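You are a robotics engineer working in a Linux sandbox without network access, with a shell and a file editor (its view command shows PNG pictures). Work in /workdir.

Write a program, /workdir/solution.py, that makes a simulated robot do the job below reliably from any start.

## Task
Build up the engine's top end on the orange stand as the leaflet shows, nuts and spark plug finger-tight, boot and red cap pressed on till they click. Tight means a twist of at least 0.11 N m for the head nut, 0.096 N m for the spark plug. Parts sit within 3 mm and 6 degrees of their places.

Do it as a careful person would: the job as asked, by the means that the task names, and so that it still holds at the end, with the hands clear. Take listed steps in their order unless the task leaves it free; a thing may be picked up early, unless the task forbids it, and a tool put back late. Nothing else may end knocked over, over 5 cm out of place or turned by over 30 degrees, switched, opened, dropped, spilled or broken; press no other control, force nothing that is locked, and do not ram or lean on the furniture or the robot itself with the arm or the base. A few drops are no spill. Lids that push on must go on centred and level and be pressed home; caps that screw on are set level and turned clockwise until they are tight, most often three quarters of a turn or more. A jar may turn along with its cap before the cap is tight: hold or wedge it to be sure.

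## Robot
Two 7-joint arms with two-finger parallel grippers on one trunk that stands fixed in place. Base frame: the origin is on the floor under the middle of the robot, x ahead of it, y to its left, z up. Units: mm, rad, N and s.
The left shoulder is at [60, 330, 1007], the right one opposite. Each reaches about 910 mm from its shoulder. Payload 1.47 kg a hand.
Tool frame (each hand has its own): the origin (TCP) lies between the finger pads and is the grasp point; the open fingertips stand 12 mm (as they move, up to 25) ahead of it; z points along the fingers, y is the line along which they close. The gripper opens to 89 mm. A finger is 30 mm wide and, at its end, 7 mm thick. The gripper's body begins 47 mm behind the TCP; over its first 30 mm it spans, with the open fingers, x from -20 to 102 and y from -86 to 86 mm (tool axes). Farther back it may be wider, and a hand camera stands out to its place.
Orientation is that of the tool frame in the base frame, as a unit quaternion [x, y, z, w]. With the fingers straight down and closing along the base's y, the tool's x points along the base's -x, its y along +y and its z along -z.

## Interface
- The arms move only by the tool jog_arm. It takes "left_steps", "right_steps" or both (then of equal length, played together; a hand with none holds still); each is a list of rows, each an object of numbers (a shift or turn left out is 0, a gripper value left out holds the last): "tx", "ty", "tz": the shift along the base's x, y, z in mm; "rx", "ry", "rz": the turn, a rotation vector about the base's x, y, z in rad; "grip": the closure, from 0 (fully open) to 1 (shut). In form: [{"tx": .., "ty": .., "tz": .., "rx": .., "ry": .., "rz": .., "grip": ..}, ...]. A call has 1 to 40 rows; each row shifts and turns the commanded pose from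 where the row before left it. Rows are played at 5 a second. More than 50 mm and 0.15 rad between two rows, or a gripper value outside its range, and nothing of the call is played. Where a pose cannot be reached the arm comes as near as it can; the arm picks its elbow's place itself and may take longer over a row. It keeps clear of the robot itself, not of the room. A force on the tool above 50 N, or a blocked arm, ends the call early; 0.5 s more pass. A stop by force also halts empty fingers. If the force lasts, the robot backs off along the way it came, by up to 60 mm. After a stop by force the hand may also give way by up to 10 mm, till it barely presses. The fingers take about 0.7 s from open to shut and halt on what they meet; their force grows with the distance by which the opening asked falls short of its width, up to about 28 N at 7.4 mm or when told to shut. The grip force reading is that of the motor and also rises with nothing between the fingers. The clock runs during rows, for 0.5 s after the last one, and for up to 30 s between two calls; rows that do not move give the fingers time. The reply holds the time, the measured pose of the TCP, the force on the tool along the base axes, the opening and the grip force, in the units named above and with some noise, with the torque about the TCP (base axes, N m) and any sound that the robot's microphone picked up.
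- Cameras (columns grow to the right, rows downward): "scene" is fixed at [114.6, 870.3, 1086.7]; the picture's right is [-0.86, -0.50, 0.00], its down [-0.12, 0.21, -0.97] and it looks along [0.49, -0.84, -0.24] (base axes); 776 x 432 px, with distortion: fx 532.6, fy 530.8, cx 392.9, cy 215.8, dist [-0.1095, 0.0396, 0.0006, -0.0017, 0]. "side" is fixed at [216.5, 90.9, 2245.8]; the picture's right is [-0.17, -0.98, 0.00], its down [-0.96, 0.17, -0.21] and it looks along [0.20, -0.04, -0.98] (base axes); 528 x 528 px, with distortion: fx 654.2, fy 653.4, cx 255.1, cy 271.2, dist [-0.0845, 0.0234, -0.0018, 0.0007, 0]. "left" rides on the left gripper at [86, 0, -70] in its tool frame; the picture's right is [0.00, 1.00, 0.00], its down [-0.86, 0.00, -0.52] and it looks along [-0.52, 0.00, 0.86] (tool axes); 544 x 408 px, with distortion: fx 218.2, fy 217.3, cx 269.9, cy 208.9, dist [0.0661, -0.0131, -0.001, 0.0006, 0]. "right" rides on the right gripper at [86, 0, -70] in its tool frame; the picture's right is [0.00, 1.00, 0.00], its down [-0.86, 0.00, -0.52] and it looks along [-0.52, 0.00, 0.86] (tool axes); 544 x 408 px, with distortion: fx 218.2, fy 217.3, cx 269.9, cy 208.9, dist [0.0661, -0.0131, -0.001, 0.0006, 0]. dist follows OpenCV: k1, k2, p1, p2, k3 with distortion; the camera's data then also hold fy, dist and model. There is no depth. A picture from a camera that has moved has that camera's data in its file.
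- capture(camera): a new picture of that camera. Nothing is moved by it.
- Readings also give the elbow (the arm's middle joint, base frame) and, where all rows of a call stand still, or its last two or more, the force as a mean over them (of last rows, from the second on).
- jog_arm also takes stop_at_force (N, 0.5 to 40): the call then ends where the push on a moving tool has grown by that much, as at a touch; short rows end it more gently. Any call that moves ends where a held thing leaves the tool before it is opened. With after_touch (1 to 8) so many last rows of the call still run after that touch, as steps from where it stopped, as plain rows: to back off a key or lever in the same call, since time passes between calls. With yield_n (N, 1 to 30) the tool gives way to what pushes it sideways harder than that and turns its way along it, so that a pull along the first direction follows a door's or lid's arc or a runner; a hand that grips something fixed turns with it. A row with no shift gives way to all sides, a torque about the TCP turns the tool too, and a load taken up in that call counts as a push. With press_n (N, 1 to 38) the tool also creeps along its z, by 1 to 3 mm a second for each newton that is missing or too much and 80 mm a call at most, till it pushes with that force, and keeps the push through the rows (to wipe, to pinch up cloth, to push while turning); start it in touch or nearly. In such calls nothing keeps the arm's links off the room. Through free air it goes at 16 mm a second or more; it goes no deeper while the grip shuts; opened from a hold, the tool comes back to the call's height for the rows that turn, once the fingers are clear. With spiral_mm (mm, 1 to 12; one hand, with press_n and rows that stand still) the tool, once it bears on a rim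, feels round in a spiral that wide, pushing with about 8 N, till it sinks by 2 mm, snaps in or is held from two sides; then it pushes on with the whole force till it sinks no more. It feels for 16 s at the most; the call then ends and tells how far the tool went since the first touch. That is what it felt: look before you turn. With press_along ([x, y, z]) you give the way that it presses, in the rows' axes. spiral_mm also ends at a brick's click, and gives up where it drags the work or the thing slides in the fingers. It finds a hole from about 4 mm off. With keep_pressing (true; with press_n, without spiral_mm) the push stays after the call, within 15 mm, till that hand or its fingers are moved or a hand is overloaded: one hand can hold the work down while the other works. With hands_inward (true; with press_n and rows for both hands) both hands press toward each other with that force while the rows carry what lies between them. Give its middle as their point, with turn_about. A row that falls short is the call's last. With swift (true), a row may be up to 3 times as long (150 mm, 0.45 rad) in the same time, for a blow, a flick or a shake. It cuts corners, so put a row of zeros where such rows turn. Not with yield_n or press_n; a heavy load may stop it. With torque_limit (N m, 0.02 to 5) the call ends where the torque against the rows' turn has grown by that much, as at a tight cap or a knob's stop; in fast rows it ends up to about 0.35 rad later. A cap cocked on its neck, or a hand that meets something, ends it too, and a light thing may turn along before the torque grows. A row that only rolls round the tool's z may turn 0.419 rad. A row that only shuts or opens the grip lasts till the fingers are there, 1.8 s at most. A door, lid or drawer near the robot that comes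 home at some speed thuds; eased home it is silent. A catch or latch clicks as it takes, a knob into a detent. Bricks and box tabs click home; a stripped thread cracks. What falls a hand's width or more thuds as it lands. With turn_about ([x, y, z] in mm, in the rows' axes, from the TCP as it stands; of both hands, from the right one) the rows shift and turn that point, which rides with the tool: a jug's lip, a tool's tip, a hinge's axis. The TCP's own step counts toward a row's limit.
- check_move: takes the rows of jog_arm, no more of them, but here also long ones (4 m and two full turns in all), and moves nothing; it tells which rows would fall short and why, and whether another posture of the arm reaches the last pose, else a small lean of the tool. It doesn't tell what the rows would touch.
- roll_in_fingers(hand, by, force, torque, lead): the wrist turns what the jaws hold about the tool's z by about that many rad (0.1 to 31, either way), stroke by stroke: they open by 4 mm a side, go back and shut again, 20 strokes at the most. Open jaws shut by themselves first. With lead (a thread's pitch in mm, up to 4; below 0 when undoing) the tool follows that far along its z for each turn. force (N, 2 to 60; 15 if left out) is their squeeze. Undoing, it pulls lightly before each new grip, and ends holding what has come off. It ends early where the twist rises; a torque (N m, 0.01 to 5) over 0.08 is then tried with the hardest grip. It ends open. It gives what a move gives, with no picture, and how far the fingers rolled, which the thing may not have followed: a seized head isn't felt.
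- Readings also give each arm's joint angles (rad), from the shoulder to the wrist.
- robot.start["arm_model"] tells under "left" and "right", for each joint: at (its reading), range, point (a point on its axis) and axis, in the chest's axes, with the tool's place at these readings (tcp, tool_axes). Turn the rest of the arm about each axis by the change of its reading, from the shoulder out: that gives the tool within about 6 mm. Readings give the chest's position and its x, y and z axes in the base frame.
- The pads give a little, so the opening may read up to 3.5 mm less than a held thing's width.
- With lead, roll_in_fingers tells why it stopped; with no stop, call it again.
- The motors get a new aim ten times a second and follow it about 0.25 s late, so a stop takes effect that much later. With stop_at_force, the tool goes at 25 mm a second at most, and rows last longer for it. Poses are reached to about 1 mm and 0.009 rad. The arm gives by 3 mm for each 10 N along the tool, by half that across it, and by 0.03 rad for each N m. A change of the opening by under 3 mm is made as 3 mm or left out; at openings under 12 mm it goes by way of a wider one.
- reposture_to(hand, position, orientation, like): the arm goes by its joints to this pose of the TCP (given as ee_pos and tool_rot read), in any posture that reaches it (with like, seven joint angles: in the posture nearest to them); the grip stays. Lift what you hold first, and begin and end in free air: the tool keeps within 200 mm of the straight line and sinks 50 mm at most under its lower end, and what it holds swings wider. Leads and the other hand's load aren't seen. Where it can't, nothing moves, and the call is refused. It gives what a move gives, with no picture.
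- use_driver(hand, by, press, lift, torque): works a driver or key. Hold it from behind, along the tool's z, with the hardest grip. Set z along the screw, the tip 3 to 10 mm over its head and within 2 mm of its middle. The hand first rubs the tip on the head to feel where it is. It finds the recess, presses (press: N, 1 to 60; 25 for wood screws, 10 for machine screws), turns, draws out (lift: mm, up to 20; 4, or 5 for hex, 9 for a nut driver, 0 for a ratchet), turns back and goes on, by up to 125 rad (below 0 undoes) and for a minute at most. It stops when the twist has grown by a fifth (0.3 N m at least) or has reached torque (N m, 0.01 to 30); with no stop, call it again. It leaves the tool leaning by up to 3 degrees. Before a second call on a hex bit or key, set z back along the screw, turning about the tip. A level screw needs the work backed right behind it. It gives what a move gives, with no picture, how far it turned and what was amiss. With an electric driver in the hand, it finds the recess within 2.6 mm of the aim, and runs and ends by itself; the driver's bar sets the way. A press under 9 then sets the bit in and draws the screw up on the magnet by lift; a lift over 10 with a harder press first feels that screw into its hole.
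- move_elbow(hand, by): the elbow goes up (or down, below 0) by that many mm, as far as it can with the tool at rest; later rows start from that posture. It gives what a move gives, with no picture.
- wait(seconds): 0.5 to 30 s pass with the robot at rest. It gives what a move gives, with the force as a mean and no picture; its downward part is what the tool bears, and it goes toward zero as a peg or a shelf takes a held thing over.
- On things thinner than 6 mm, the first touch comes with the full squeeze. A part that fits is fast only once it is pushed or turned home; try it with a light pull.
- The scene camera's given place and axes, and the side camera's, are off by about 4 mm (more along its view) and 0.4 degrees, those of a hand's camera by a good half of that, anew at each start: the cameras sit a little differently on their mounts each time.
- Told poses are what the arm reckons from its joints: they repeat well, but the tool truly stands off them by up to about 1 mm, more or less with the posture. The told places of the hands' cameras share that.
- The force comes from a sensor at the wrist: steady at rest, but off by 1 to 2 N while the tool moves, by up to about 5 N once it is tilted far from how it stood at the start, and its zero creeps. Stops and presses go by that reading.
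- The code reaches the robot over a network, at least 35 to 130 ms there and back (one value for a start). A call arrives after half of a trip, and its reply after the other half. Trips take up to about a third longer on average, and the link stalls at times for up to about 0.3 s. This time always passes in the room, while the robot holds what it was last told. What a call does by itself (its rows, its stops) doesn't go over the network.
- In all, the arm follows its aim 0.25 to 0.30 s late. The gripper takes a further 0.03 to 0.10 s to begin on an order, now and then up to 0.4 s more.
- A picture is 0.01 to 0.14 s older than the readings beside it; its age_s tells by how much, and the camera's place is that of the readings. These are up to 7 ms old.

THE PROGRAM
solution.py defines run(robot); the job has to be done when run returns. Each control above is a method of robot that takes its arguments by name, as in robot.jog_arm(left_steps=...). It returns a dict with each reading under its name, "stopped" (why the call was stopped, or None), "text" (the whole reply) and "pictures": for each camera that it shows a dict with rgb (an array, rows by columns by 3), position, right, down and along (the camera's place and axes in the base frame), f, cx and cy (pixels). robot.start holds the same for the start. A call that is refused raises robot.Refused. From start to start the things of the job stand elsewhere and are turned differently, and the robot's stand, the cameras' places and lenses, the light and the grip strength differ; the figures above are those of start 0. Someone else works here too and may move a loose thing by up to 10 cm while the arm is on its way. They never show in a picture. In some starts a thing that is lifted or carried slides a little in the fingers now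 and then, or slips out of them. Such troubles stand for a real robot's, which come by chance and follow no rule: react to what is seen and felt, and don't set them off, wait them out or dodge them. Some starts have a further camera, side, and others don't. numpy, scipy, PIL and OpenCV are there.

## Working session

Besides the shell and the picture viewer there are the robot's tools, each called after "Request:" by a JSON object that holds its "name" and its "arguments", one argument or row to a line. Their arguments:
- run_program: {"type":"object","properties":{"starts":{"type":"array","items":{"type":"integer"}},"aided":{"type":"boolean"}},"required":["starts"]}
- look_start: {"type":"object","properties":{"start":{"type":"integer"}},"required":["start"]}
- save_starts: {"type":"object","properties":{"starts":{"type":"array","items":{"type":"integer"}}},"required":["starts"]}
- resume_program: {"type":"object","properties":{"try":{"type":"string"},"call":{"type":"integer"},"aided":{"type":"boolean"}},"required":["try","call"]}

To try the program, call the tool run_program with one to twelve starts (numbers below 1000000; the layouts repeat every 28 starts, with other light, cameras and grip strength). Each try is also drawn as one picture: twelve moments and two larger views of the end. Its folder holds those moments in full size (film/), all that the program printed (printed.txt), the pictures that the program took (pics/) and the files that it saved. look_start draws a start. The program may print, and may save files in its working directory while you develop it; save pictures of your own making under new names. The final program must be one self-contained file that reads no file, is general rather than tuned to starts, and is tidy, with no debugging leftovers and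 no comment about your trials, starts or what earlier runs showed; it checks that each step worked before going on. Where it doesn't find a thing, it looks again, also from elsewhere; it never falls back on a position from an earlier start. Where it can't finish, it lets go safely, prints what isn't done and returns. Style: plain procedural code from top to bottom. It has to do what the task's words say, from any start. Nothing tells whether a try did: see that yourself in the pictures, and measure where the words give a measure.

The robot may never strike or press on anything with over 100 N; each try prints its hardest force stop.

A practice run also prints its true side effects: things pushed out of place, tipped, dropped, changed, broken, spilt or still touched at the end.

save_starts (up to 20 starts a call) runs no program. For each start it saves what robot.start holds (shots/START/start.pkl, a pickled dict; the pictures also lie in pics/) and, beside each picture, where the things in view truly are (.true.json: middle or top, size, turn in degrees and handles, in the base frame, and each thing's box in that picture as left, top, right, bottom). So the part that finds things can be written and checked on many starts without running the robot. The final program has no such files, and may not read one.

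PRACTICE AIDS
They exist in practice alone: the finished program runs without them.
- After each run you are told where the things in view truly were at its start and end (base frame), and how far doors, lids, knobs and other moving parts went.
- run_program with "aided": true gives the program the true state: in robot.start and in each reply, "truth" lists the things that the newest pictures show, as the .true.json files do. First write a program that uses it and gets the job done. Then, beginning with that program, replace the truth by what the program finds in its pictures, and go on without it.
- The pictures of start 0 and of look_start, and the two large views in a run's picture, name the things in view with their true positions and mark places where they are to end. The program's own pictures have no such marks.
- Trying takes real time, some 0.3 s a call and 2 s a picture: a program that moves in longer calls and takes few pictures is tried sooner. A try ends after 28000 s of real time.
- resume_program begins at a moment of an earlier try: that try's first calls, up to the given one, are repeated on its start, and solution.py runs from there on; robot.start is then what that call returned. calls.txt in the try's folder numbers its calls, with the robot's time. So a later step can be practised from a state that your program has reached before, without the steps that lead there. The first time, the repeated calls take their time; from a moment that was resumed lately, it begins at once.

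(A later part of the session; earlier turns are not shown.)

```bash
cd /workdir; cat src/e_space.py src/f_plan.py
```

```text
# ---------------------------------------------------------------- free space and reach

MARGINS = {"bare": 0, "tight": 1, "easy": 3, "wide": 7}  # by how much things are widened in the height maps
CLEARANCE = 1.2  # under the fingertips


def surface(solids, spacing):
    """Points all over these solids, their corners and edges first."""
    corners, edges, faces = [body["corners"] for body in solids], [], []
    for triangle in np.vstack([points[ConvexHull(points).simplices] for points in corners]):
        count = int(np.ptp(triangle, axis=0).max() / spacing) + 1
        weights = np.array([(i, j, count - i - j) for i in range(count + 1) for j in range(count + 1 - i)]) / count
        edges.append(weights[weights.min(1) == 0] @ triangle)
        faces.append(weights[weights.min(1) > 0] @ triangle)
    points = np.vstack(corners + edges + faces)
    return points[np.unique(np.floor(points / spacing), axis=0, return_index=True)[1]].astype(np.float32)


@functools.lru_cache(None)
def hand_points(opening, closed):
    """Points on the fingertips, and on the rest of the hand, in the tool's frame."""
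    solids = finger_solids(opening, closed)
    return surface(solids[:2] + solids[3:5], 3), surface(solids[2::3] + HAND_SOLIDS, 10)


def everything(world, but=None):
    things = world["boards"] + world["clutter"] + world["parts"] + [world["engine"]]
    return [item for item in things if item and item is not but]


def free_space(world, things):
    """Height maps of these things on the bench, 1 mm a cell."""
    low = world["low"]
    heights = np.full((world["high"] - low).astype(int), world["bench"], np.float32)
    for item in things:
        for body in item["model"]["solids"]:
            corners = carry(item["pose"], body["corners"])
            mask = np.zeros(heights.shape, np.uint8)
            hull = cv2.convexHull(np.rint(corners[:, :2] - low)[:, ::-1].astype(np.int32))
            y, x, width, height = cv2.boundingRect(cv2.fillConvexPoly(mask, hull, 1))
            cells = np.argwhere(mask[x:x + height, y:y + width]) + [x, y]
            planes = body["planes"] @ np.linalg.inv(item["pose"])
            planes = planes[planes[:, 2] > 0.15]
            tops = -(((cells + low) @ planes[:, :2].T + planes[:, 3]) / planes[:, 2])
            heights[tuple(cells.T)] = np.maximum(heights[tuple(cells.T)], tops.min(1, initial=corners[:, 2].max()))
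    space = {name: cv2.dilate(heights, cv2.getStructuringElement(cv2.MORPH_ELLIPSE, (2 * by + 1, 2 * by + 1)))
             for name, by in MARGINS.items()}
    return dict(space, low=low)


def gaps(space, margin, poses, points):
    """For each pose, the least height of the points over a height map."""
    heights, result = space[margin], []
    for start in range(0, len(poses), 500):
        some = poses[start:start + 500].astype(np.float32)
        x, y, z = np.moveaxis(some[:, :3, :3] @ points.T + some[:, :3, 3:], 1, 0)
        rows = np.clip(x + float(0.5 - space["low"][0]), 0, heights.shape[0] - 1).astype(np.int32)
        columns = np.clip(y + float(0.5 - space["low"][1]), 0, heights.shape[1] - 1).astype(np.int32)
        result.append((z - heights.ravel()[rows * heights.shape[1] + columns]).min(1))
    return np.concatenate(result)


def headroom(space, poses, opening, closed, slack=0):
    """How far the hand could sink from each pose: at most, and with room to spare round the fingers."""
    tips, rest = hand_points(opening, closed)
    body = gaps(space, "easy" if slack else "wide", poses, rest) - 3
    return [np.minimum(gaps(space, margin, poses, tips) - CLEARANCE, body) for margin in ("tight", "easy")]


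def spare_reach(shoulder, poses):
    """How much farther the arm could stretch at these poses of its tool."""
    arm = poses[..., :3, 3] - 247 * poses[..., :3, 2] - shoulder
    along = (arm * poses[..., :3, 2]).sum(-1)
    across = np.sqrt(np.maximum((arm * arm).sum(-1) - along ** 2, 0))
    return 649 - np.hypot(across - 76, along)


def twist(shoulder, poses):
    """How far the tool is rolled from having its camera on the side away from the shoulder."""
    x, z = poses[..., :3, 0], poses[..., :3, 2]
    level = x + x[..., 2:] / (1.001 - z[..., 2:]) * (z - UP)
    return wrapped(bearing(level) - bearing(poses[..., :3, 3] - shoulder))


def strain(shoulder, poses, rise, slack):
    """A cost for how awkward these poses, and the same ones raised, are for the arm; infinite if it can't."""
    raised = poses.copy()
    raised[..., 2, 3] += rise
    spare = np.minimum(spare_reach(shoulder, poses), spare_reach(shoulder, raised))
    rolled = np.abs(twist(shoulder, poses))
    aside = np.linalg.norm(np.cross(poses[..., :3, 2], unit((poses[..., :3, 3] - shoulder) * LEVEL)) * UP, axis=-1)
    cost = np.maximum(25 - spare, 0) / 25 + np.maximum(rolled - 110, 0) / 30 + np.maximum(300 - 649 + spare, 0) / 50
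    return np.where((spare > 6 - 3 * slack) & (rolled < 158 + 3 * slack), cost + aside ** 2, np.inf)


def swing(pose):
    """The rotation vector by which the tool leans from straight down."""
    return unit(np.cross(-UP, pose[:3, 2])) * np.arccos(np.clip(-pose[2, 2], -1, 1))


def route(space, shoulder, start, goal, points, pull):
    """Poses from over the start to over the goal that keep the points clear of the bench's things.

    The way bends toward the shoulder by pull, and the tool never rolls through the wrist's dead side.
    """
    ends = np.array([start, goal])
    swings, twists = np.array([swing(start), swing(goal)]), twist(shoulder, ends)
    turning = np.degrees(np.linalg.norm(swings[1] - swings[0])) + abs(twists[1] - twists[0])
    share = np.linspace(0, 1, int(max(np.linalg.norm(goal[:3, 3] - start[:3, 3]) / 12, turning / 2.5, pull / 5)) + 2)
    weights = np.c_[1 - share, share]
    places = weights @ ends[:, :3, 3]
    places += pull * np.sin(np.pi * share)[:, None] * unit((shoulder - places) * LEVEL)
    rolls = turn("z", (weights @ twists + bearing(places - shoulder))[:, None])
    poses = np.array([frame(place, Rotation.from_rotvec(lean).as_matrix() @ roll @ DOWN)
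                      for place, lean, roll in zip(places, weights @ swings, rolls)])
    length = np.linalg.norm((goal - start)[:2, 3]) + 2 * turning + pull
    for _ in range(2):
        clear = poses[:, 2, 3] - gaps(space, "wide", poses, points) + min(4 + length / 5, 25)
        poses[:, 2, 3] = np.maximum(poses[:, 2, 3], maximum_filter1d(clear, 9))
        inward = unit((shoulder - poses[:, :3, 3]) * LEVEL)
        poses[:, :3, 3] += inward * np.maximum(4 - spare_reach(shoulder, poses), 0)[:, None]
    return poses

# ---------------------------------------------------------------- planning grasps

ANY_WAY = tuple(range(0, 180, 15))


def grip_kind(site, width, half, turns=ANY_WAY, depth=7.0, slide=12, lean=37.5, enough=1.0, least=0.4,
              thin=False, keep_off=(), cost=0.0):
    """A way to hold a part.

    The pads close along the y axis of the site (a pose in the part's frame, which may be turned about the
    part's axis) on faces that reach half = (x, z) from it. The fingertips may reach depth past the site and
    slide aside from it. They should cover enough of those faces, no less than the least share of that, and
    none of the points to keep off. For a thin part they may go down till they touch what it lies on.
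    """
    faces = np.array(list(itertools.product(np.linspace(-half[0], half[0], 7), [0], np.linspace(-half[1], half[1], 7))))
    return {"site": site, "width": width, "faces": faces, "turns": turns, "depth": depth, "enough": enough,
            "least": least, "thin": thin, "keep off": np.reshape(keep_off, (-1, 3)), "cost": cost,
            "slides": np.arange(-slide, slide + 1, 3), "leans": np.arange(-min(lean, 30), lean + 1, 7.5)}


def end_pinch(length):
    return grip_kind(frame(UP * length / 2, turn("x", 90)), length, (2, 2), (0,), 5.0, 6, 15, cost=2.0)


GASKET_GRIPS = [grip_kind(frame(UP * 0.7), 86.0, (30, 0), (0, 90), 11.0, 27, 45, 0.42, thin=True),
                grip_kind(frame((0, 32.4, 0.7)), 21.2, (13, 0), (0, 90, 180, 270), 6.0, 0, 7.5, thin=True, cost=1.0)]
GRIPS = {
    "cap": [grip_kind(frame(UP * 7), 31.0, (0, 5.5), depth=6.0)],
    "dowel": [grip_kind(frame(UP * 8), 12.0, (0, 6)), end_pinch(16.0)],
    "base gasket": GASKET_GRIPS,
    "barrel": [grip_kind(frame((0, 32.3, 54)), 27.0, (11, 5), (0, 90, 180, 270), 9.5, 0, 15)],
    "head gasket": GASKET_GRIPS,
    "head": [grip_kind(frame(UP * 19.3), 78.4, (12, 3), (90,), 4.0, 12, 45, 0.6, 0.2)],
    "washer": [grip_kind(frame(UP), 17.0, (1, 0.5), depth=3.5, slide=9, lean=15, least=0.7, thin=True)],
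    "nut": [grip_kind(frame(UP * 12), 15.0, (0, 10)), end_pinch(27.5)],
    "plug": [grip_kind(frame(UP * 40), 10.5, (0, 10), keep_off=[(x, 0, -12) for x in (-8, 0, 8)]),
             grip_kind(frame(UP * 23), 17.5, (0, 4), cost=0.5)],
    "boot": [grip_kind(frame(UP * 26), 19.5, (0, 10), depth=8.5)],
}


def is_round(kind):
    return kind not in SYMMETRY


def levelled(item):
    """A part's pose; a round one that doesn't stand upright is rolled so that its y axis is level."""
    axis = item["pose"][:3, 2]
    if not is_round(item["kind"]) or abs(axis[2]) > 0.97:
        return item["pose"]
    y = unit(np.cross(UP, axis))
    return frame(item["pose"][:3, 3], np.c_[np.cross(y, axis), y, axis])


def insets(poses, points, width):
    """How far inside the pads' outline the points lie, for each pose of the tool."""
    local = (points - poses[:, None, :3, 3]) @ poses[:, :3, :3]
    return np.minimum(15 - np.abs(local[..., 0]), fingertip(width) - local[..., 2])


def grasps_at(space, site, up, grip):
    """The free grasps at one site of a part: poses of the tool, openings, widths, touches and costs."""
    width, poses, costs = grip["width"], [], []
    for across in (site[:3, 1], -site[:3, 1]):
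        axes = np.c_[np.cross(across, up), across, up]
        for lean in grip["leans"]:
            rotation = axes @ turn("y", -lean) @ DOWN
            corner = 15 * abs(np.sin(np.radians(lean)))
            for slide in grip["slides"]:
                tip = site[:3, 3] + axes @ (slide, 0, corner - grip["depth"])
                poses.append(frame(tip - fingertip(width) * rotation[:, 2], rotation))
                costs.append(grip["cost"] + max(lean, -1.5 * lean) / 30 + abs(slide) / 60 + 3 * abs(across[2]))
    poses, found = np.array(poses), []
    for play, extra in ((14, 0.0), (7, 0.7)):
        opening = min(width + play, OPEN)
        at_most, easily = headroom(space, poses, opening, width)
        for higher in (0, 2, 4, -CLEARANCE)[:3 + grip["thin"]]:
            rise, touching = np.maximum(-at_most, 0) + higher, higher < 0
            raised = poses.copy()
            raised[:, :3, 3] += np.outer(rise, up)
            covered = ramp(insets(raised, carry(site, grip["faces"]), width), 0, 3.5).mean(1) / grip["enough"]
            good = (covered > 0.15) & (at_most < 0) if touching else covered > grip["least"]
            good &= (insets(raised, carry(site, grip["keep off"]), width) < -1.5).all(1)
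            cost = costs + 3 * np.maximum(1 - covered, 0) + extra + 1.0 * (easily + rise < -0.5) + 0.7 * touching
            found += [(pose, opening, width, touching, price) for pose, price in zip(raised[good], cost[good])]
        poses, costs = poses[at_most < -1], np.array(costs)[at_most < -1]
        if opening == OPEN or not len(poses):
            break
    return found


def grasps(space, item, like=None):
    """The free grasps of a part; with like, only those that close much as that pose of the tool does."""
    found = []
    for grip in GRIPS[item["kind"]]:
        for angle in grip["turns"]:
            site = levelled(item) @ frame(rotation=turn("z", angle)) @ grip["site"]
            up = unit(UP - site[2, 1] * site[:3, 1]) if is_round(item["kind"]) else site[:3, 2]
            if abs(site[2, 1]) < 0.35 and (like is None or abs(site[:3, 1] @ like[:3, 1]) > 0.97):
                found += grasps_at(space, site, up, grip)
    return found


def alike(kind, pose, steps=15):
    """The poses in which a part fills the same place."""
    poses = [pose @ frame(rotation=turn("z", angle)) for angle in range(0, 360, SYMMETRY.get(kind, steps))]
    if kind == "dowel":
        poses += [other @ frame(UP * 16, DOWN) for other in poses]
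    return np.array(poses)


def awkwardness(job, hand, poses, rise, slack=0):
    """The arm's strain at these poses; infinite near a pose that it has failed to reach."""
    cost = strain(job["shoulders"][hand], poses, rise, slack)
    for pose in job["banned"][hand]:
        near = np.linalg.norm((poses - pose)[:, :2, 3], axis=1) < 50
        cost[near & (apart(poses[:, :3, :3], pose[:3, :3]) < 20)] = np.inf
    return cost


def best_release(job, space, hand, holds, widths, costs, goal, slack=0):
    """Which hold to use and at which target, so that the hand is free and in reach there.

    A hold is the tool's pose in the part's frame. The goal has the targets (poses of the part), how far over
    them the part comes in, how far over them it may be let go, and the cost of each mm of that.
    Returns the whole cost, the hold's number, the tool's pose at the target and how far over it to let go.
    """
    poses = (goal["targets"] @ holds[:, None]).reshape(-1, 4, 4)
    index = np.arange(len(poses)) // len(goal["targets"])
    least = costs[index] + awkwardness(job, hand, poses, goal["entry"] + 10, slack)
    least[(poses[:, 2, 2] > 0.3) | (poses[:, 2, 0] < -0.7)] = np.inf  # the fingers up, or the camera underneath
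    order, best = np.argsort(least), (11.0 + 3 * slack, None, None, None)
    for start in range(0, len(order), 600):
        some = order[start:start + 600]
        some = some[least[some] < best[0]]
        for width in set(widths[index[some]]):
            group = some[widths[index[some]] == width]
            at_most, easily = headroom(space, poses[group], min(width + 6, OPEN), width, slack)
            drop = np.maximum(-at_most, 0)
            cost = least[group] + np.minimum(goal["drop cost"] * drop, 4) + 0.7 * (easily + drop < -0.5)
            cost += np.where(drop > goal["drop"] + slack, np.inf, 2.0 * (drop > goal["drop"]))
            if cost.min() < best[0]:
                best = (cost.min(), index[group][cost.argmin()], poses[group][cost.argmin()], drop[cost.argmin()])
        if not len(some):
            break
    return best


def best_plan(job, item, goal, hands=HANDS, like=None):
    """The easiest way for one hand to take a part and bring it to the goal, or None.

    With like, the tool is to take it turned much as in that pose.
    """
    space = free_space(job, everything(job, but=item))
    found, plans = grasps(space, item, like), []
    if not found:
        return None
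    poses, openings, widths, touches, costs = map(np.array, zip(*found))
    for hand in hands:
        turning = apart(poses[:, :3, :3], tool_pose(job, hand)[:3, :3])
        cost = costs + awkwardness(job, hand, poses, 50) + turning / 400
        if like is not None:
            cost += np.linalg.norm((poses - like)[:, :3, 3], axis=1) / 60
        some = np.flatnonzero(np.isfinite(cost) & (like is None or apart(poses[:, :3, :3], like[:3, :3]) < 18))
        holds = np.linalg.inv(levelled(item)) @ poses[some]
        whole, chosen, release, _ = best_release(job, space, hand, holds, widths[some], cost[some], goal)
        if chosen is not None:
            best = some[chosen]
            plans.append({"cost": whole, "hand": hand, "item": item, "pose": poses[best], "release": release,
                          "opening": openings[best], "width": widths[best], "touching": touches[best]})
    return min(plans, key=lambda plan: plan["cost"], default=None)


def step(kind, spot, seat, entry, press, drop=0.5, drop_cost=0.0, tight=None):
    """A part's way onto the engine, with heights over the bench.

    It comes in at the entry and is pushed toward its seat with press. It may be let go up to drop over the seat.
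    A screwed part then goes on down till it is tight.
    """
    return {"kind": kind, "seat": frame((*spot, seat)), "entry": entry - seat, "press": press,
            "drop": drop, "drop cost": drop_cost, "tight": frame((*spot, tight or seat))}


CLICKING = ("cap", "boot")
BARREL_TOP = DECK + GASKET + BARREL
HEAD_FOOT = BARREL_TOP + GASKET
STEPS = (
    [step("cap", NECK, 64.3, NECK_TOP, 25)]
    + [step("dowel", stud, DECK - 8, STUD_TOP, 5, 85, 0.01) for stud in STUDS[:2]]
    + [step("base gasket", (0, 0), DECK, STUD_TOP, 5, 75, 0.25), step("barrel", (0, 0), DECK + GASKET, STUD_TOP, 8)]
    + [step("dowel", stud, BARREL_TOP - 8, STUD_TOP, 5, 28, 0.03) for stud in STUDS[:2]]
    + [step("head gasket", (0, 0), BARREL_TOP, STUD_TOP, 5, 22, 0.25), step("head", (0, 0), HEAD_FOOT, STUD_TOP, 8)]
    + [step("washer", stud, HEAD_FOOT + HEAD_PLATE, STUD_TOP, 0, 13.4, 0.1) for stud in STUDS]
    + [step("nut", stud, STUD_TOP - 4.5, STUD_TOP, 4, tight=HEAD_FOOT + HEAD_PLATE + 2) for stud in STUDS]
    + [step("plug", (0, 0), HEAD_FOOT + 20.2, HEAD_FOOT + HEAD, 4, tight=HEAD_FOOT + 14.7),
       step("boot", (0, 0), HEAD_FOOT + 45.7, HEAD_FOOT + 74.7, 25)]
)


def goal_of(job, task):
    return dict(task, targets=alike(task["kind"], job["engine"]["pose"] @ task["seat"]))


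def with_part(whole, kind, pose):
    """A model with a part added at a pose in its frame."""
    def moved(body):
        return solid(carry(pose, body["corners"]))

    edges = [outline(moved(edge["body"]), edge["shade"]) if "body" in edge else
             {**edge, "from": carry(pose, edge["from"]), "to": carry(pose, edge["to"])}
             for edge in MODELS[kind]["edges"] if kind in SYMMETRY]
    return model(whole["solids"] + [moved(body) for body in MODELS[kind]["solids"]], whole["edges"] + edges)


def screwing_poses(engine):
    """The tool straight over each stud and rolled all round, as when it turns a nut."""
    return np.array([engine @ frame((*stud, STUD_TOP + 26), turn("z", angle) @ DOWN)
                     for stud in STUDS for angle in range(0, 360, 20)])


def swept_plate(engine, shift):
    corners = carry(engine["pose"], oblong(-79, 79, -96, 66, 0))
    return np.vstack([corners, corners + shift])


def highest_within(space, corners):
    """The highest point of a height map inside the hull of these corners."""
    mask = np.zeros(space["tight"].shape, np.uint8)
    cv2.fillConvexPoly(mask, cv2.convexHull(np.rint(corners[:, :2] - space["low"])[:, ::-1].astype(np.int32)), 1)
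    return space["tight"][mask > 0].max()


def best_slide(job):
    """The hand that is to turn the nuts, and the least slide of the stand that lets it reach every stud."""
    engine, options = job["engine"], []
    fixed = free_space(job, job["boards"] + job["clutter"])
    loose = free_space(job, job["parts"])
    for hand, shift in itertools.product(HANDS, itertools.product(range(-160, 1, 5), range(-30, 31, 5), [0])):
        poses = screwing_poses(shifted(engine["pose"], shift))
        lack = max(12 - spare_reach(job["shoulders"][hand], poses[::18]).min(), 0)
        options.append((np.linalg.norm(shift) + 20 * lack, hand, np.array(shift, float), poses))
    best = (np.inf, HANDS[0], np.zeros(3))
    for cost, hand, shift, poses in sorted(options, key=lambda option: option[0]):
        if cost > best[0]:
            break
        way = swept_plate(engine, shift)
        if shift.any() and highest_within(fixed, way) > job["bench"] + 1:
            continue
        cost += 30 * (shift.any() and highest_within(loose, way) > job["bench"] + 1)
        cost += 200 * (gaps(fixed, "wide", poses, hand_points(27, 27)[1]).min() < 10)
        best = min(best, (cost, hand, shift), key=lambda option: option[0])
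    return best[1:]


def resting(item):
    """How a part would rest flat at the origin, its far end or its x axis toward +x."""
    kind = item["kind"]
    return lying(kind, np.zeros(3), 0, 0) if kind in LYING_RADIUS and abs(item["pose"][2, 2]) < 0.8 else np.eye(4)


def free_places(job, things, size, inside):
    """Some places so far inside the boards that have so much room to these things, the nearer ones first."""
    space, places = free_space(job, things), []
    room = cv2.distanceTransform((space["wide"] < job["bench"] + BOARD + 1).astype(np.uint8), cv2.DIST_L2, 5)
    for _, board in itertools.product(range(3), job["boards"]):
        cells = np.argwhere(room > size)
        offsets = (cells + space["low"] - board["pose"][:2, 3]) @ board["pose"][:2, :2]
        cells = cells[np.abs(offsets).max(1) < 150 - inside]
        if len(cells):
            best = cells[(np.minimum(room[tuple(cells.T)], size + 17) - 0.1 * cells[:, 0]).argmax()]
            places.append(np.r_[best + space["low"], job["bench"] + BOARD])
            cv2.circle(room, best[::-1].tolist(), 60, 0, -1)
    return places


def goal_aside(job, item):
    """Free places on the boards where a part can be laid down. A gasket may lie on a holder or over an edge."""
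    kind, rest = item["kind"], levelled(dict(item, pose=resting(item)))
    size = np.abs(item["model"]["corners"] - item["model"]["middle"]).max() + 6
    angles = range(-90, 91, 30) if rest[2, 2] < 0.8 else range(0, 360, 30)
    if kind.endswith("gasket"):
        places = free_places(job, [other for other in everything(job, item) if other["kind"] != "board"], size, 10)
        targets = [settled(job, kind, standing(place, 0, angle)) for place in places for angle in angles]
    else:
        places = free_places(job, everything(job, item), size, 30)
        targets = [frame(place, turn("z", angle)) @ rest for place in places for angle in angles]
    return {"targets": np.reshape(targets, (-1, 4, 4)), "entry": 30, "drop": 4.0, "drop cost": 0.3}


def plan_aside(job, item, onward=None):
    """A plan and a goal for laying a part aside; if it can be done, to where it can be taken on to the onward goal."""
    goal = goal_aside(job, item)
    left = dict(job, parts=[other for other in job["parts"] if other is not item])
    for _ in range(12 if onward else 0):
        plan = best_plan(job, item, goal)
        if plan is None:
            break
        target = plan["release"] @ np.linalg.inv(plan["pose"]) @ levelled(item)
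        alike_ones = np.array([np.abs(alike(item["kind"], other) - target).max((1, 2)).min() < 0.1
                               for other in goal["targets"]])
        if best_plan(left, dict(item, pose=target), onward):
            return plan, dict(goal, targets=goal["targets"][alike_ones])
        goal = dict(goal, targets=goal["targets"][~alike_ones])
    goal = goal_aside(job, item)
    return best_plan(job, item, goal), goal
```

```bash
cd /workdir; cat src/g_motion.py src/h_look.py
```

```text
# ---------------------------------------------------------------- moving the arms

def call(job, control, **arguments):
    """Uses one of the robot's controls and keeps its readings."""
    reply = getattr(job["robot"], control)(**arguments)
    job["now"].update(reply)
    job["clicked"] |= "heard: snap" in reply["text"]
    return reply


def tool_pose(job, hand):
    return frame(job["now"][hand + "_ee_pos"], Rotation.from_quat(job["now"][hand + "_tool_rot"]).as_matrix())


def height_of(job, hand):
    return job["now"][hand + "_ee_pos"][2]


def opening_of(job, hand):
    return job["now"][hand + "_opening"]


def row(shift=(0, 0, 0), spin=(0, 0, 0)):
    return dict(zip(("tx", "ty", "tz", "rx", "ry", "rz"), map(float, np.r_[shift, spin])))


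def closure(opening):
    return {"grip": float(np.clip(1 - opening / OPEN, 0, 1))}


def rows_along(poses, pace=1.0):
    """Even rows that lead through the poses; at pace 1 they are nearly as long as rows may be."""
    poses = np.array(poses)
    turns = Rotation.from_matrix(poses[:, :3, :3])
    effort = np.maximum(np.linalg.norm(np.diff(poses[:, :3, 3], axis=0), axis=1) / 45,
                        (turns[1:] * turns[:-1].inv()).magnitude() / 0.14)
    done = np.r_[0, np.cumsum(effort / pace + 1e-6)]
    marks = np.linspace(0, done[-1], int(np.ceil(done[-1])) + 1)
    places = np.array([np.interp(marks, done, poses[:, axis, 3]) for axis in range(3)]).T
    turns = Slerp(done, turns)(marks)
    return [row(*change) for change in zip(np.diff(places, axis=0), (turns[1:] * turns[:-1].inv()).as_rotvec())]


def play(job, hand, rows, **options):
    """Plays rows and tells why they were stopped, if they were. A load that left the fingers ends the try."""
    for start in range(0, len(rows), 40):
        stopped = call(job, "jog_arm", **{hand + "_steps": rows[start:start + 40]}, **options)["stopped"]
        load = job["load"]
        if load and load["hand"] == hand and opening_of(job, hand) < load["asked"] + 2.5:
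            job["load"] = None
            raise Missed(f"the {load['kind']} slipped out of the fingers")
        if stopped:
            return stopped
    return None


def move(job, hand, goal, pace=1.0, **options):
    return play(job, hand, rows_along([tool_pose(job, hand), goal], pace), **options)


def settle(job, hand, goal, within=0.5):
    """Goes straight to a near pose and corrects until it is there."""
    for _ in range(4):
        now = tool_pose(job, hand)
        if np.linalg.norm((goal - now)[:3, 3] * [1, 1, 0.3]) < within and apart(goal[:3, :3], now[:3, :3]) < 0.8:
            return
        move(job, hand, goal, 0.5)
    if np.linalg.norm((goal - tool_pose(job, hand))[:3, 3]) > 3:
        raise Missed("the arm fell short of its pose")


def feel_down(job, hand, by, force, way=UP):
    """Lowers the tool gently and tells whether it touched something. An early touch must be felt twice."""
    end = tool_pose(job, hand)[:3, 3] @ way - by
    for _ in range(3):
        count = max(int(np.ceil(by / 4)), 1)
        if not play(job, hand, [row(-way * by / count)] * count, stop_at_force=force):
            return False
        before, by = by, tool_pose(job, hand)[:3, 3] @ way - end
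        if by < 6 or before - by < 1.5:
            break
    return True


def moving_points(job, hand, opening):
    """Points on the hand, while its fingers go to an opening, and on its load."""
    narrow, wide = sorted(max(round(value), 4) for value in (opening, opening_of(job, hand)))
    points = list(hand_points(wide, narrow))
    if job["load"] and job["load"]["hand"] == hand:
        points.append(carry(job["load"]["pose"], surface(job["load"]["model"]["solids"], 8)))
    return np.vstack(points).astype(np.float32)


def clear_over(job, hand, pose, opening, by):
    """The pose, raised as far as it takes to be so much over all things, and drawn in to be in reach."""
    space, shoulder = free_space(job, everything(job)), job["shoulders"][hand]
    pose = shifted(pose, UP * max(by - gaps(space, "wide", pose[None], moving_points(job, hand, opening))[0], 0))
    return shifted(pose, unit((shoulder - pose[:3, 3]) * LEVEL) * max(5 - spare_reach(shoulder, pose), 0))


def falls_short(job, hand, poses):
    text = job["robot"].check_move(**{hand + "_steps": rows_along(poses, 3.0)[:40]})["text"]
    return "would fall short" in text


def go(job, hand, goal, opening=None):
    """Goes to a pose by a free way, with the fingers at an opening when it comes down. False if it can't."""
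    start, shoulder, space = tool_pose(job, hand), job["shoulders"][hand], free_space(job, everything(job))
    points = moving_points(job, hand, opening or opening_of(job, hand))
    ways = [(route(space, shoulder, start, goal, points, pull), pull) for pull in (0, 70, 140)]
    for way, _ in sorted(ways, key=lambda option: option[0][:, 2, 3].max() + option[1] / 2):
        if falls_short(job, hand, [start, *way, goal]):
            continue
        rows = rows_along([start, way[0]], 0.8) + [row()] + rows_along(way) + [row()] + rows_along([way[-1], goal], 0.6)
        if opening:
            rows[len(rows) // 3].update(closure(opening))
        if play(job, hand, rows):
            raise Missed("the arm was stopped on its way")
        return np.linalg.norm((goal - tool_pose(job, hand))[:3, 3]) < 8
    return False


def home(job, hand):
    """A pose in free air in front of a hand's shoulder."""
    shoulder = job["shoulders"][hand]
    return frame(shoulder + [330, np.sign(shoulder[1]) * 70, 20], DOWN)


def untangle(job, hand):
    """Brings an arm home by its joints, into the posture that it has at the start but with the wrist unrolled."""
    pose = tool_pose(job, hand)
    inward = unit((job["shoulders"][hand] - pose[:3, 3]) * LEVEL)
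    move(job, hand, clear_over(job, hand, shifted(pose, 20 * UP), opening_of(job, hand), 70), 0.6)
    go(job, hand, frame(home(job, hand)[:3, 3] - 100 * inward, pose[:3, :3]))
    like = list(job["robot"].start[hand + "_joint angles"][:6]) + [0.0]
    call(job, "reposture_to", hand=hand, position=home(job, hand)[:3, 3].tolist(), like=like,
         orientation=Rotation.from_matrix(DOWN).as_quat().tolist())


def travel(job, hand, goal, opening=None):
    """Goes to a pose, after the other hand has gone out of the way."""
    other = HANDS[hand == HANDS[0]]
    if np.linalg.norm((home(job, other) - tool_pose(job, other))[:3, 3]) > 40:
        park(job, other)
    if not go(job, hand, goal, opening):
        untangle(job, hand)
        if not go(job, hand, goal, opening):
            job["banned"][hand].append(goal)
            raise Missed("a pose is out of the arm's reach")


def park(job, hand):
    if not go(job, hand, home(job, hand)) or job["now"][hand + "_joint angles"][5] < 0.3:
        untangle(job, hand)

# ---------------------------------------------------------------- looking

def snapshot(job, hand):
    """A hand camera's picture, with the fingers as they stand in it."""
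    picture = call(job, "capture", camera=hand)["pictures"][hand]
    fingers = thing("fingers", tool_pose(job, hand), model(finger_solids(max(opening_of(job, hand), 4))))
    return {"hand": hand, "picture": picture, "own": [fingers]}


def view_of(job, shot):
    camera = job["cameras"][shot["hand"]]
    return make_view(shot["picture"], told_eye(shot["picture"]) @ camera["fix"], camera["cast"], shot["own"])


def look(job, hand):
    return view_of(job, snapshot(job, hand))


def stand_over(job, hand, place):
    """Brings a hand's camera to look straight down from a place, or from as near to it as is free."""
    shoulder = job["shoulders"][hand]
    place = np.r_[max(place[0], shoulder[0] + 330), place[1:]]
    rotation = turn("z", bearing(place - shoulder) / 2) @ turn("y", -31) @ DOWN
    pose = frame(place - rotation @ (86, 0, -70), rotation)
    travel(job, hand, clear_over(job, hand, pose, OPEN, 30), OPEN)


def look_down(job, hand, place):
    stand_over(job, hand, place)
    return snapshot(job, hand)


def calibrate(job, hand, shots):
    """Learns how a hand's camera truly sits and what cast it has, from pictures with open fingers."""
    pictures = [shot["picture"] for shot in shots]
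    told = np.linalg.inv(shots[0]["own"][0]["pose"]) @ told_eye(pictures[0])
    job["cameras"][hand] = {"fix": np.linalg.inv(told) @ true_mount(pictures, told, 88.8),
                            "cast": np.median([colour_cast(picture["rgb"]) for picture in pictures], axis=0)}


def find_stand(job):
    """Finds the engine on its stand, and with it the bench's height, from high up."""
    for hand, offset in (("left", (540, -240, 125)), ("right", (540, 240, 125)),
                         ("left", (470, 0, 150)), ("right", (470, 0, 150))):
        shot = look_down(job, hand, job["shoulders"][hand] + offset)
        job["cameras"].setdefault(hand, {"fix": np.eye(4), "cast": colour_cast(shot["picture"]["rgb"])})
        view = view_of(job, shot)
        low = np.round(view["eye"][:2, 3]) - (280, 400)
        for bench in job["bench"] + np.array([0, -20, 20, -40, 40]):
            pose, score = find_engine(MODELS["engine"], [view], bench, low, low + (680, 800))
            if score > 0.5:
                return frame(pose[:3, 3], turn("z", bearing(pose[:3, 0]))), shot
    raise Failed("the engine's stand can't be found")


def sight_engine(job, views, anchor=(0, 0, STUD_TOP), shape=None):
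    """Brings the engine's pose up to date, so that it is truest at the anchor. False if it isn't seen there."""
    engine = job["engine"]
    others = neighbours(job["parts"], engine["pose"][:3, 3])
    if job["load"]:
        others.append(dict(job["load"], pose=tool_pose(job, job["load"]["hand"]) @ job["load"]["pose"]))
    pose, score, _ = fit(shape or engine["model"], engine["pose"], views, [4, 4, 0.3, 0.1, 0.1, 3], others)
    if score < 0.3:
        return False
    rotation = turn("z", bearing(pose[:3, 0]))
    engine["pose"] = frame(np.r_[(carry(pose, anchor) - rotation @ anchor)[:2], job["bench"]], rotation)
    return True


def find_engine_again(job):
    """Looks for the engine from above with a free hand, for it may have been moved."""
    engine = job["engine"]
    hands = [hand for hand in HANDS if not job["load"] or hand != job["load"]["hand"]]
    for hand, offset in itertools.product(hands, ((-70, 0, 370), (-30, 60, 350))):
        views = [view_of(job, look_down(job, hand, engine["pose"][:3, 3] + offset))]
        pose, score = find_engine(engine["model"], views, job["bench"], job["low"], job["high"])
        if score > 0.4:
            engine["pose"] = standing(pose[:3, 3], job["bench"], bearing(pose[:3, 0]))
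            return
    raise Failed("the engine's stand can't be found")


def in_frame(view, pose):
    """A view with all its poses given in the frame of a pose."""
    back = np.linalg.inv(pose)
    return dict(view, eye=back @ view["eye"], own=[dict(part, pose=back @ part["pose"]) for part in view["own"]])


def sweep(job, offset=(0, 0, 0)):
    """Pictures of the whole work place, by each hand of its side."""
    shots = []
    for hand, side in (("left", 1), ("right", -1)):
        spots = [(15, 0, 300), (20, 170, 265), (20, 370, 265), (-190, 370, 265), (-190, 170, 265), (-170, 0, 300)]
        for spot in spots if hand == "left" else spots[1:-1]:
            with contextlib.suppress(Missed):
                shots.append(look_down(job, hand, job["centre"] + np.multiply(spot, (1, side, 1)) + offset))
    return shots


def lacking(job, kind):
    """How many parts of a kind are still to be fitted but haven't been found."""
    return sum(task["kind"] == kind for task in job["to do"]) - sum(item["kind"] == kind for item in job["parts"])


def find_parts(job, views):
    """Finds anew all the parts that are still to be fitted. What near looks have shown at a place counts more."""
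    def beside(item, others, within):
        return [other for other in others
                if other["kind"] == item["kind"] and np.linalg.norm(middle_of(other) - middle_of(item)) < within]

    def doubts(item):
        return len(beside(item, job["mistakes"], 10))

    confirmed, job["parts"] = [item for item in job["parts"] if item.get("confirmed")], []
    for kind in WANTED:
        wanted = lacking(job, kind)
        found = detect(job, kind, views, job["parts"] + [job["engine"]], wanted + 3) if wanted else []
        for item in sorted((item for item in found if doubts(item) < 2), key=doubts)[:wanted]:
            same = [other for other in beside(item, confirmed, 5) if abs(other["pose"][:3, 2] @ item["pose"][:3, 2]) > 0.95]
            job["parts"].append(same[0] if same and kind in LYING_RADIUS else
                                dict(item, views=views_of(views, middle_of(item), 3)))


def search(job, views=()):
    """Looks over the work place, from other places each time, until every part that is needed is found."""
    views = list(views)
    for _ in job["offsets"]:
        if views and not any(lacking(job, kind) for kind in WANTED):
            return
        job["offsets"] = np.roll(job["offsets"], -1, axis=0)
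        views += [view_of(job, shot) for shot in sweep(job, job["offsets"][-1])]
        find_parts(job, views)


def feel_board(job):
    """How much higher a board is than it was seen, by touch."""
    poses = [(hand, frame(place + UP * (fingertip(20) + 12), turn("z", bearing(place - shoulder)) @ DOWN))
             for place in free_places(job, everything(job), 30, 30) for hand, shoulder in job["shoulders"].items()]
    if not poses:
        return 0.0
    hand, pose = min(poses, key=lambda option: awkwardness(job, option[0], option[1][None], 30)[0] + option[1][1, 3] / 1000)
    travel(job, hand, pose, 20)
    touched = feel_down(job, hand, 19, 4)
    error = height_of(job, hand) - fingertip(opening_of(job, hand)) - job["bench"] - BOARD
    move(job, hand, shifted(pose, 20 * UP), 0.5)
    return error if touched and abs(error) < 5 else 0.0


def survey(job):
    """Finds the engine, the boards, the parts and what else is on the bench."""
    pose, overview = find_stand(job)
    job.update(engine=thing("engine", pose), centre=pose[:3, 3], bench=pose[2, 3],
               low=np.round(pose[:2, 3]) - (400, 620), high=np.round(pose[:2, 3]) + (360, 620))
    shots = sweep(job)
    for hand in HANDS:
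        calibrate(job, hand, [shot for shot in shots if shot["hand"] == hand])
    views = [view_of(job, shot) for shot in shots + [overview]]
    pose = fit(MODELS["engine"], pose, views, [4, 4, 4, 0.05, 0.05, 3])[0]
    job.update(engine=thing("engine", frame(pose[:3, 3], turn("z", bearing(pose[:3, 0])))), bench=pose[2, 3])
    job["boards"] = find_boards(views, job["engine"], job["low"], job["high"])
    job["floor"] = free_space(job, job["boards"])["bare"]
    find_parts(job, views)
    job["clutter"] = find_clutter(job, views, job["parts"] + [job["engine"]])
    error = feel_board(job)
    for item in everything(job):
        item["pose"] = shifted(item["pose"], UP * error)
    job.update(bench=job["bench"] + error, floor=job["floor"] + error)
    views = [in_frame(view, frame(-UP * error)) for view in views]
    find_parts(job, views)
    search(job, views)


def end_for_end(shape, pose):
    return pose @ frame(2 * shape["middle"], DOWN)


def other_poses(job, item):
    """How else a part could lie where it was seen, with how far off each guess may be and how likely it is."""
    kind, pose, place = item["kind"], item["pose"], middle_of(item)
    free, flat = [3, 3, 3, 10, 10, 10], [3, 3, 0.05, 0.1, 0.1, 10]
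    options = [(pose, free, 0.0)]
    if kind == "barrel":
        options += [(pose @ frame(rotation=turn("z", angle)), free, -0.01) for angle in (90, 180, 270)]
    if kind in SYMMETRY:
        return options + [(settled(job, kind, pose), flat, 0.05)]
    floors = {ground(job, place + 10 * heading(way)) for way in range(0, 360, 45)}
    if kind == "cap" and len(floors) > 1:
        options += [(guess, free, 0.0) for guess in leaning(kind, place, job["bench"])]
    if abs(pose[2, 2]) > 0.8 or kind not in LYING_RADIUS:
        return options + [(standing(place, z + 8 * (kind == "washer" and pose[2, 3] > z + 4)), flat, 0.1) for z in floors]
    options.append((end_for_end(item["model"], pose), free, 0.0))
    return options + [(lying(kind, place, z, bearing(pose[:3, 2]) + turned), flat, 0.04)
                      for z in floors for turned in (0, 180)]


def look_again(job, hand, item):
    """Brings a part's pose up to date with a near picture. Ends the try if the part isn't there any more."""
    view, shape = look(job, hand), item["model"]
    known = [other for other in job["parts"] + [job["engine"]] if other is not item]
    near, level = neighbours(known, middle_of(item)), [4, 4, 0.05, 0.1, 0.1, 8]
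    score = fit(shape, item["pose"], [view], level, near)[1]
    if score < 0.5:
        fresh = detect(job, item["kind"], [view], known, 1)
        if fresh and fresh[0]["score"] > score + 0.12:
            moved = np.linalg.norm(middle_of(fresh[0]) - middle_of(item)) > 6
            item.update(fresh[0], views=[] if moved else item["views"])
            near = neighbours(known, middle_of(item))
        elif score < LEAST_SCORE * (0.6 if item.get("confirmed") else 1):
            job["parts"] = [other for other in job["parts"] if other is not item]
            job["mistakes"].append(item)
            raise Missed(f"the {item['kind']} isn't where it was seen")
    item["views"] = item["views"][:2] + item["views"][2:][-1:] + [view]
    fits = [(fit(shape, guess, item["views"], spread, near, (4, 3, 2, 2)), bonus)
            for guess, spread, bonus in other_poses(job, item)]
    pose = max(fits, key=lambda result: result[0][1] + result[1])[0][0]
    item["pose"], item["score"], _ = fit(shape, pose, [view], level, near, (4, 3, 2, 2))
    item["confirmed"] = True


def sight_load(job, view):
    """Corrects how the load sits in the fingers.

    One view tells little of a small thing's distance, so that is taken to have slid the way its weight pulls.
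    """
    load = job["load"]
    shape, tool = load["model"], tool_pose(job, load["hand"])
    level = frame(tool[:3, 3], turn("z", bearing(tool[:3, 1]) - 90))
    view, guess = in_frame(view, level), np.linalg.inv(level) @ tool @ load["pose"]
    if is_round(load["kind"]):
        firm, slid, spans = [0.3, 0.2, 0.3, 0.3, 1, 0.3], [0.3, 0.2, 3, 0.3, 8, 0.3], (4, 3, 2, 2)
    else:
        firm, slid, spans = [2, 2, 2, 3, 3, 2], [3, 2, 3, 3, 8, 2], (8, 6, 4, 3, 2, 2)
    if load["kind"] == "washer":
        slid[4] = 1.5
    options = [(fit(shape, guess, [view], firm, spans=spans), 0.12)]
    options += [(fit(shape, shifted(guess, -UP * by), [view], slid, spans=(8, 6, 4, 3, 2, 2)), 0.0) for by in (0, 4)]
    if load["kind"] in ("nut", "plug", "boot"):
        options.append((fit(shape, end_for_end(shape, guess), [view], slid, spans=spans), -0.15))
    (pose, score, _), bonus = max(options, key=lambda option: option[0][1] + option[1])
    if score + max(bonus, 0) > 0.35:
        load["pose"] = np.linalg.inv(tool) @ level @ pose


def dowel_shows(view, seat):
    """Whether a seated dowel's bright rim shows in front of its stud."""
    top = carry(seat, UP * 16)
    way = bearing(view["eye"][:3, 3] - top)
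    arc = np.array([heading(way + angle) for angle in range(-40, 41, 10)])
    tops = top + np.outer(np.arange(-1, 1.1, 0.5), heading(way))[:, None]
    outer, inner = (sample(view["shades"]["light"], pixels(view, tops + radius * arc)).mean(1) for radius in (5.1, 2.0))
    return (outer - inner).max() > 0.12


def seen_at(job, kind, seat, views):
    """The part that the views show at or near a seat, or None. All this is in the engine's frame."""
    if kind == "dowel":
        return thing(kind, seat) if dowel_shows(views[-1], seat) else None
    engine = dict(job["engine"], pose=np.eye(4))
    fits = [fit(MODELS[kind], shifted(seat, UP * higher), views, [1, 1, 3, 3, 3, 2], [engine], (4, 3, 2, 2))
            for higher in (0, 8)]
    pose, score, in_sight = max(fits, key=lambda result: result[1])
    return thing(kind, pose, score=score) if score > LEAST_SCORE and in_sight > 0.1 else None
```

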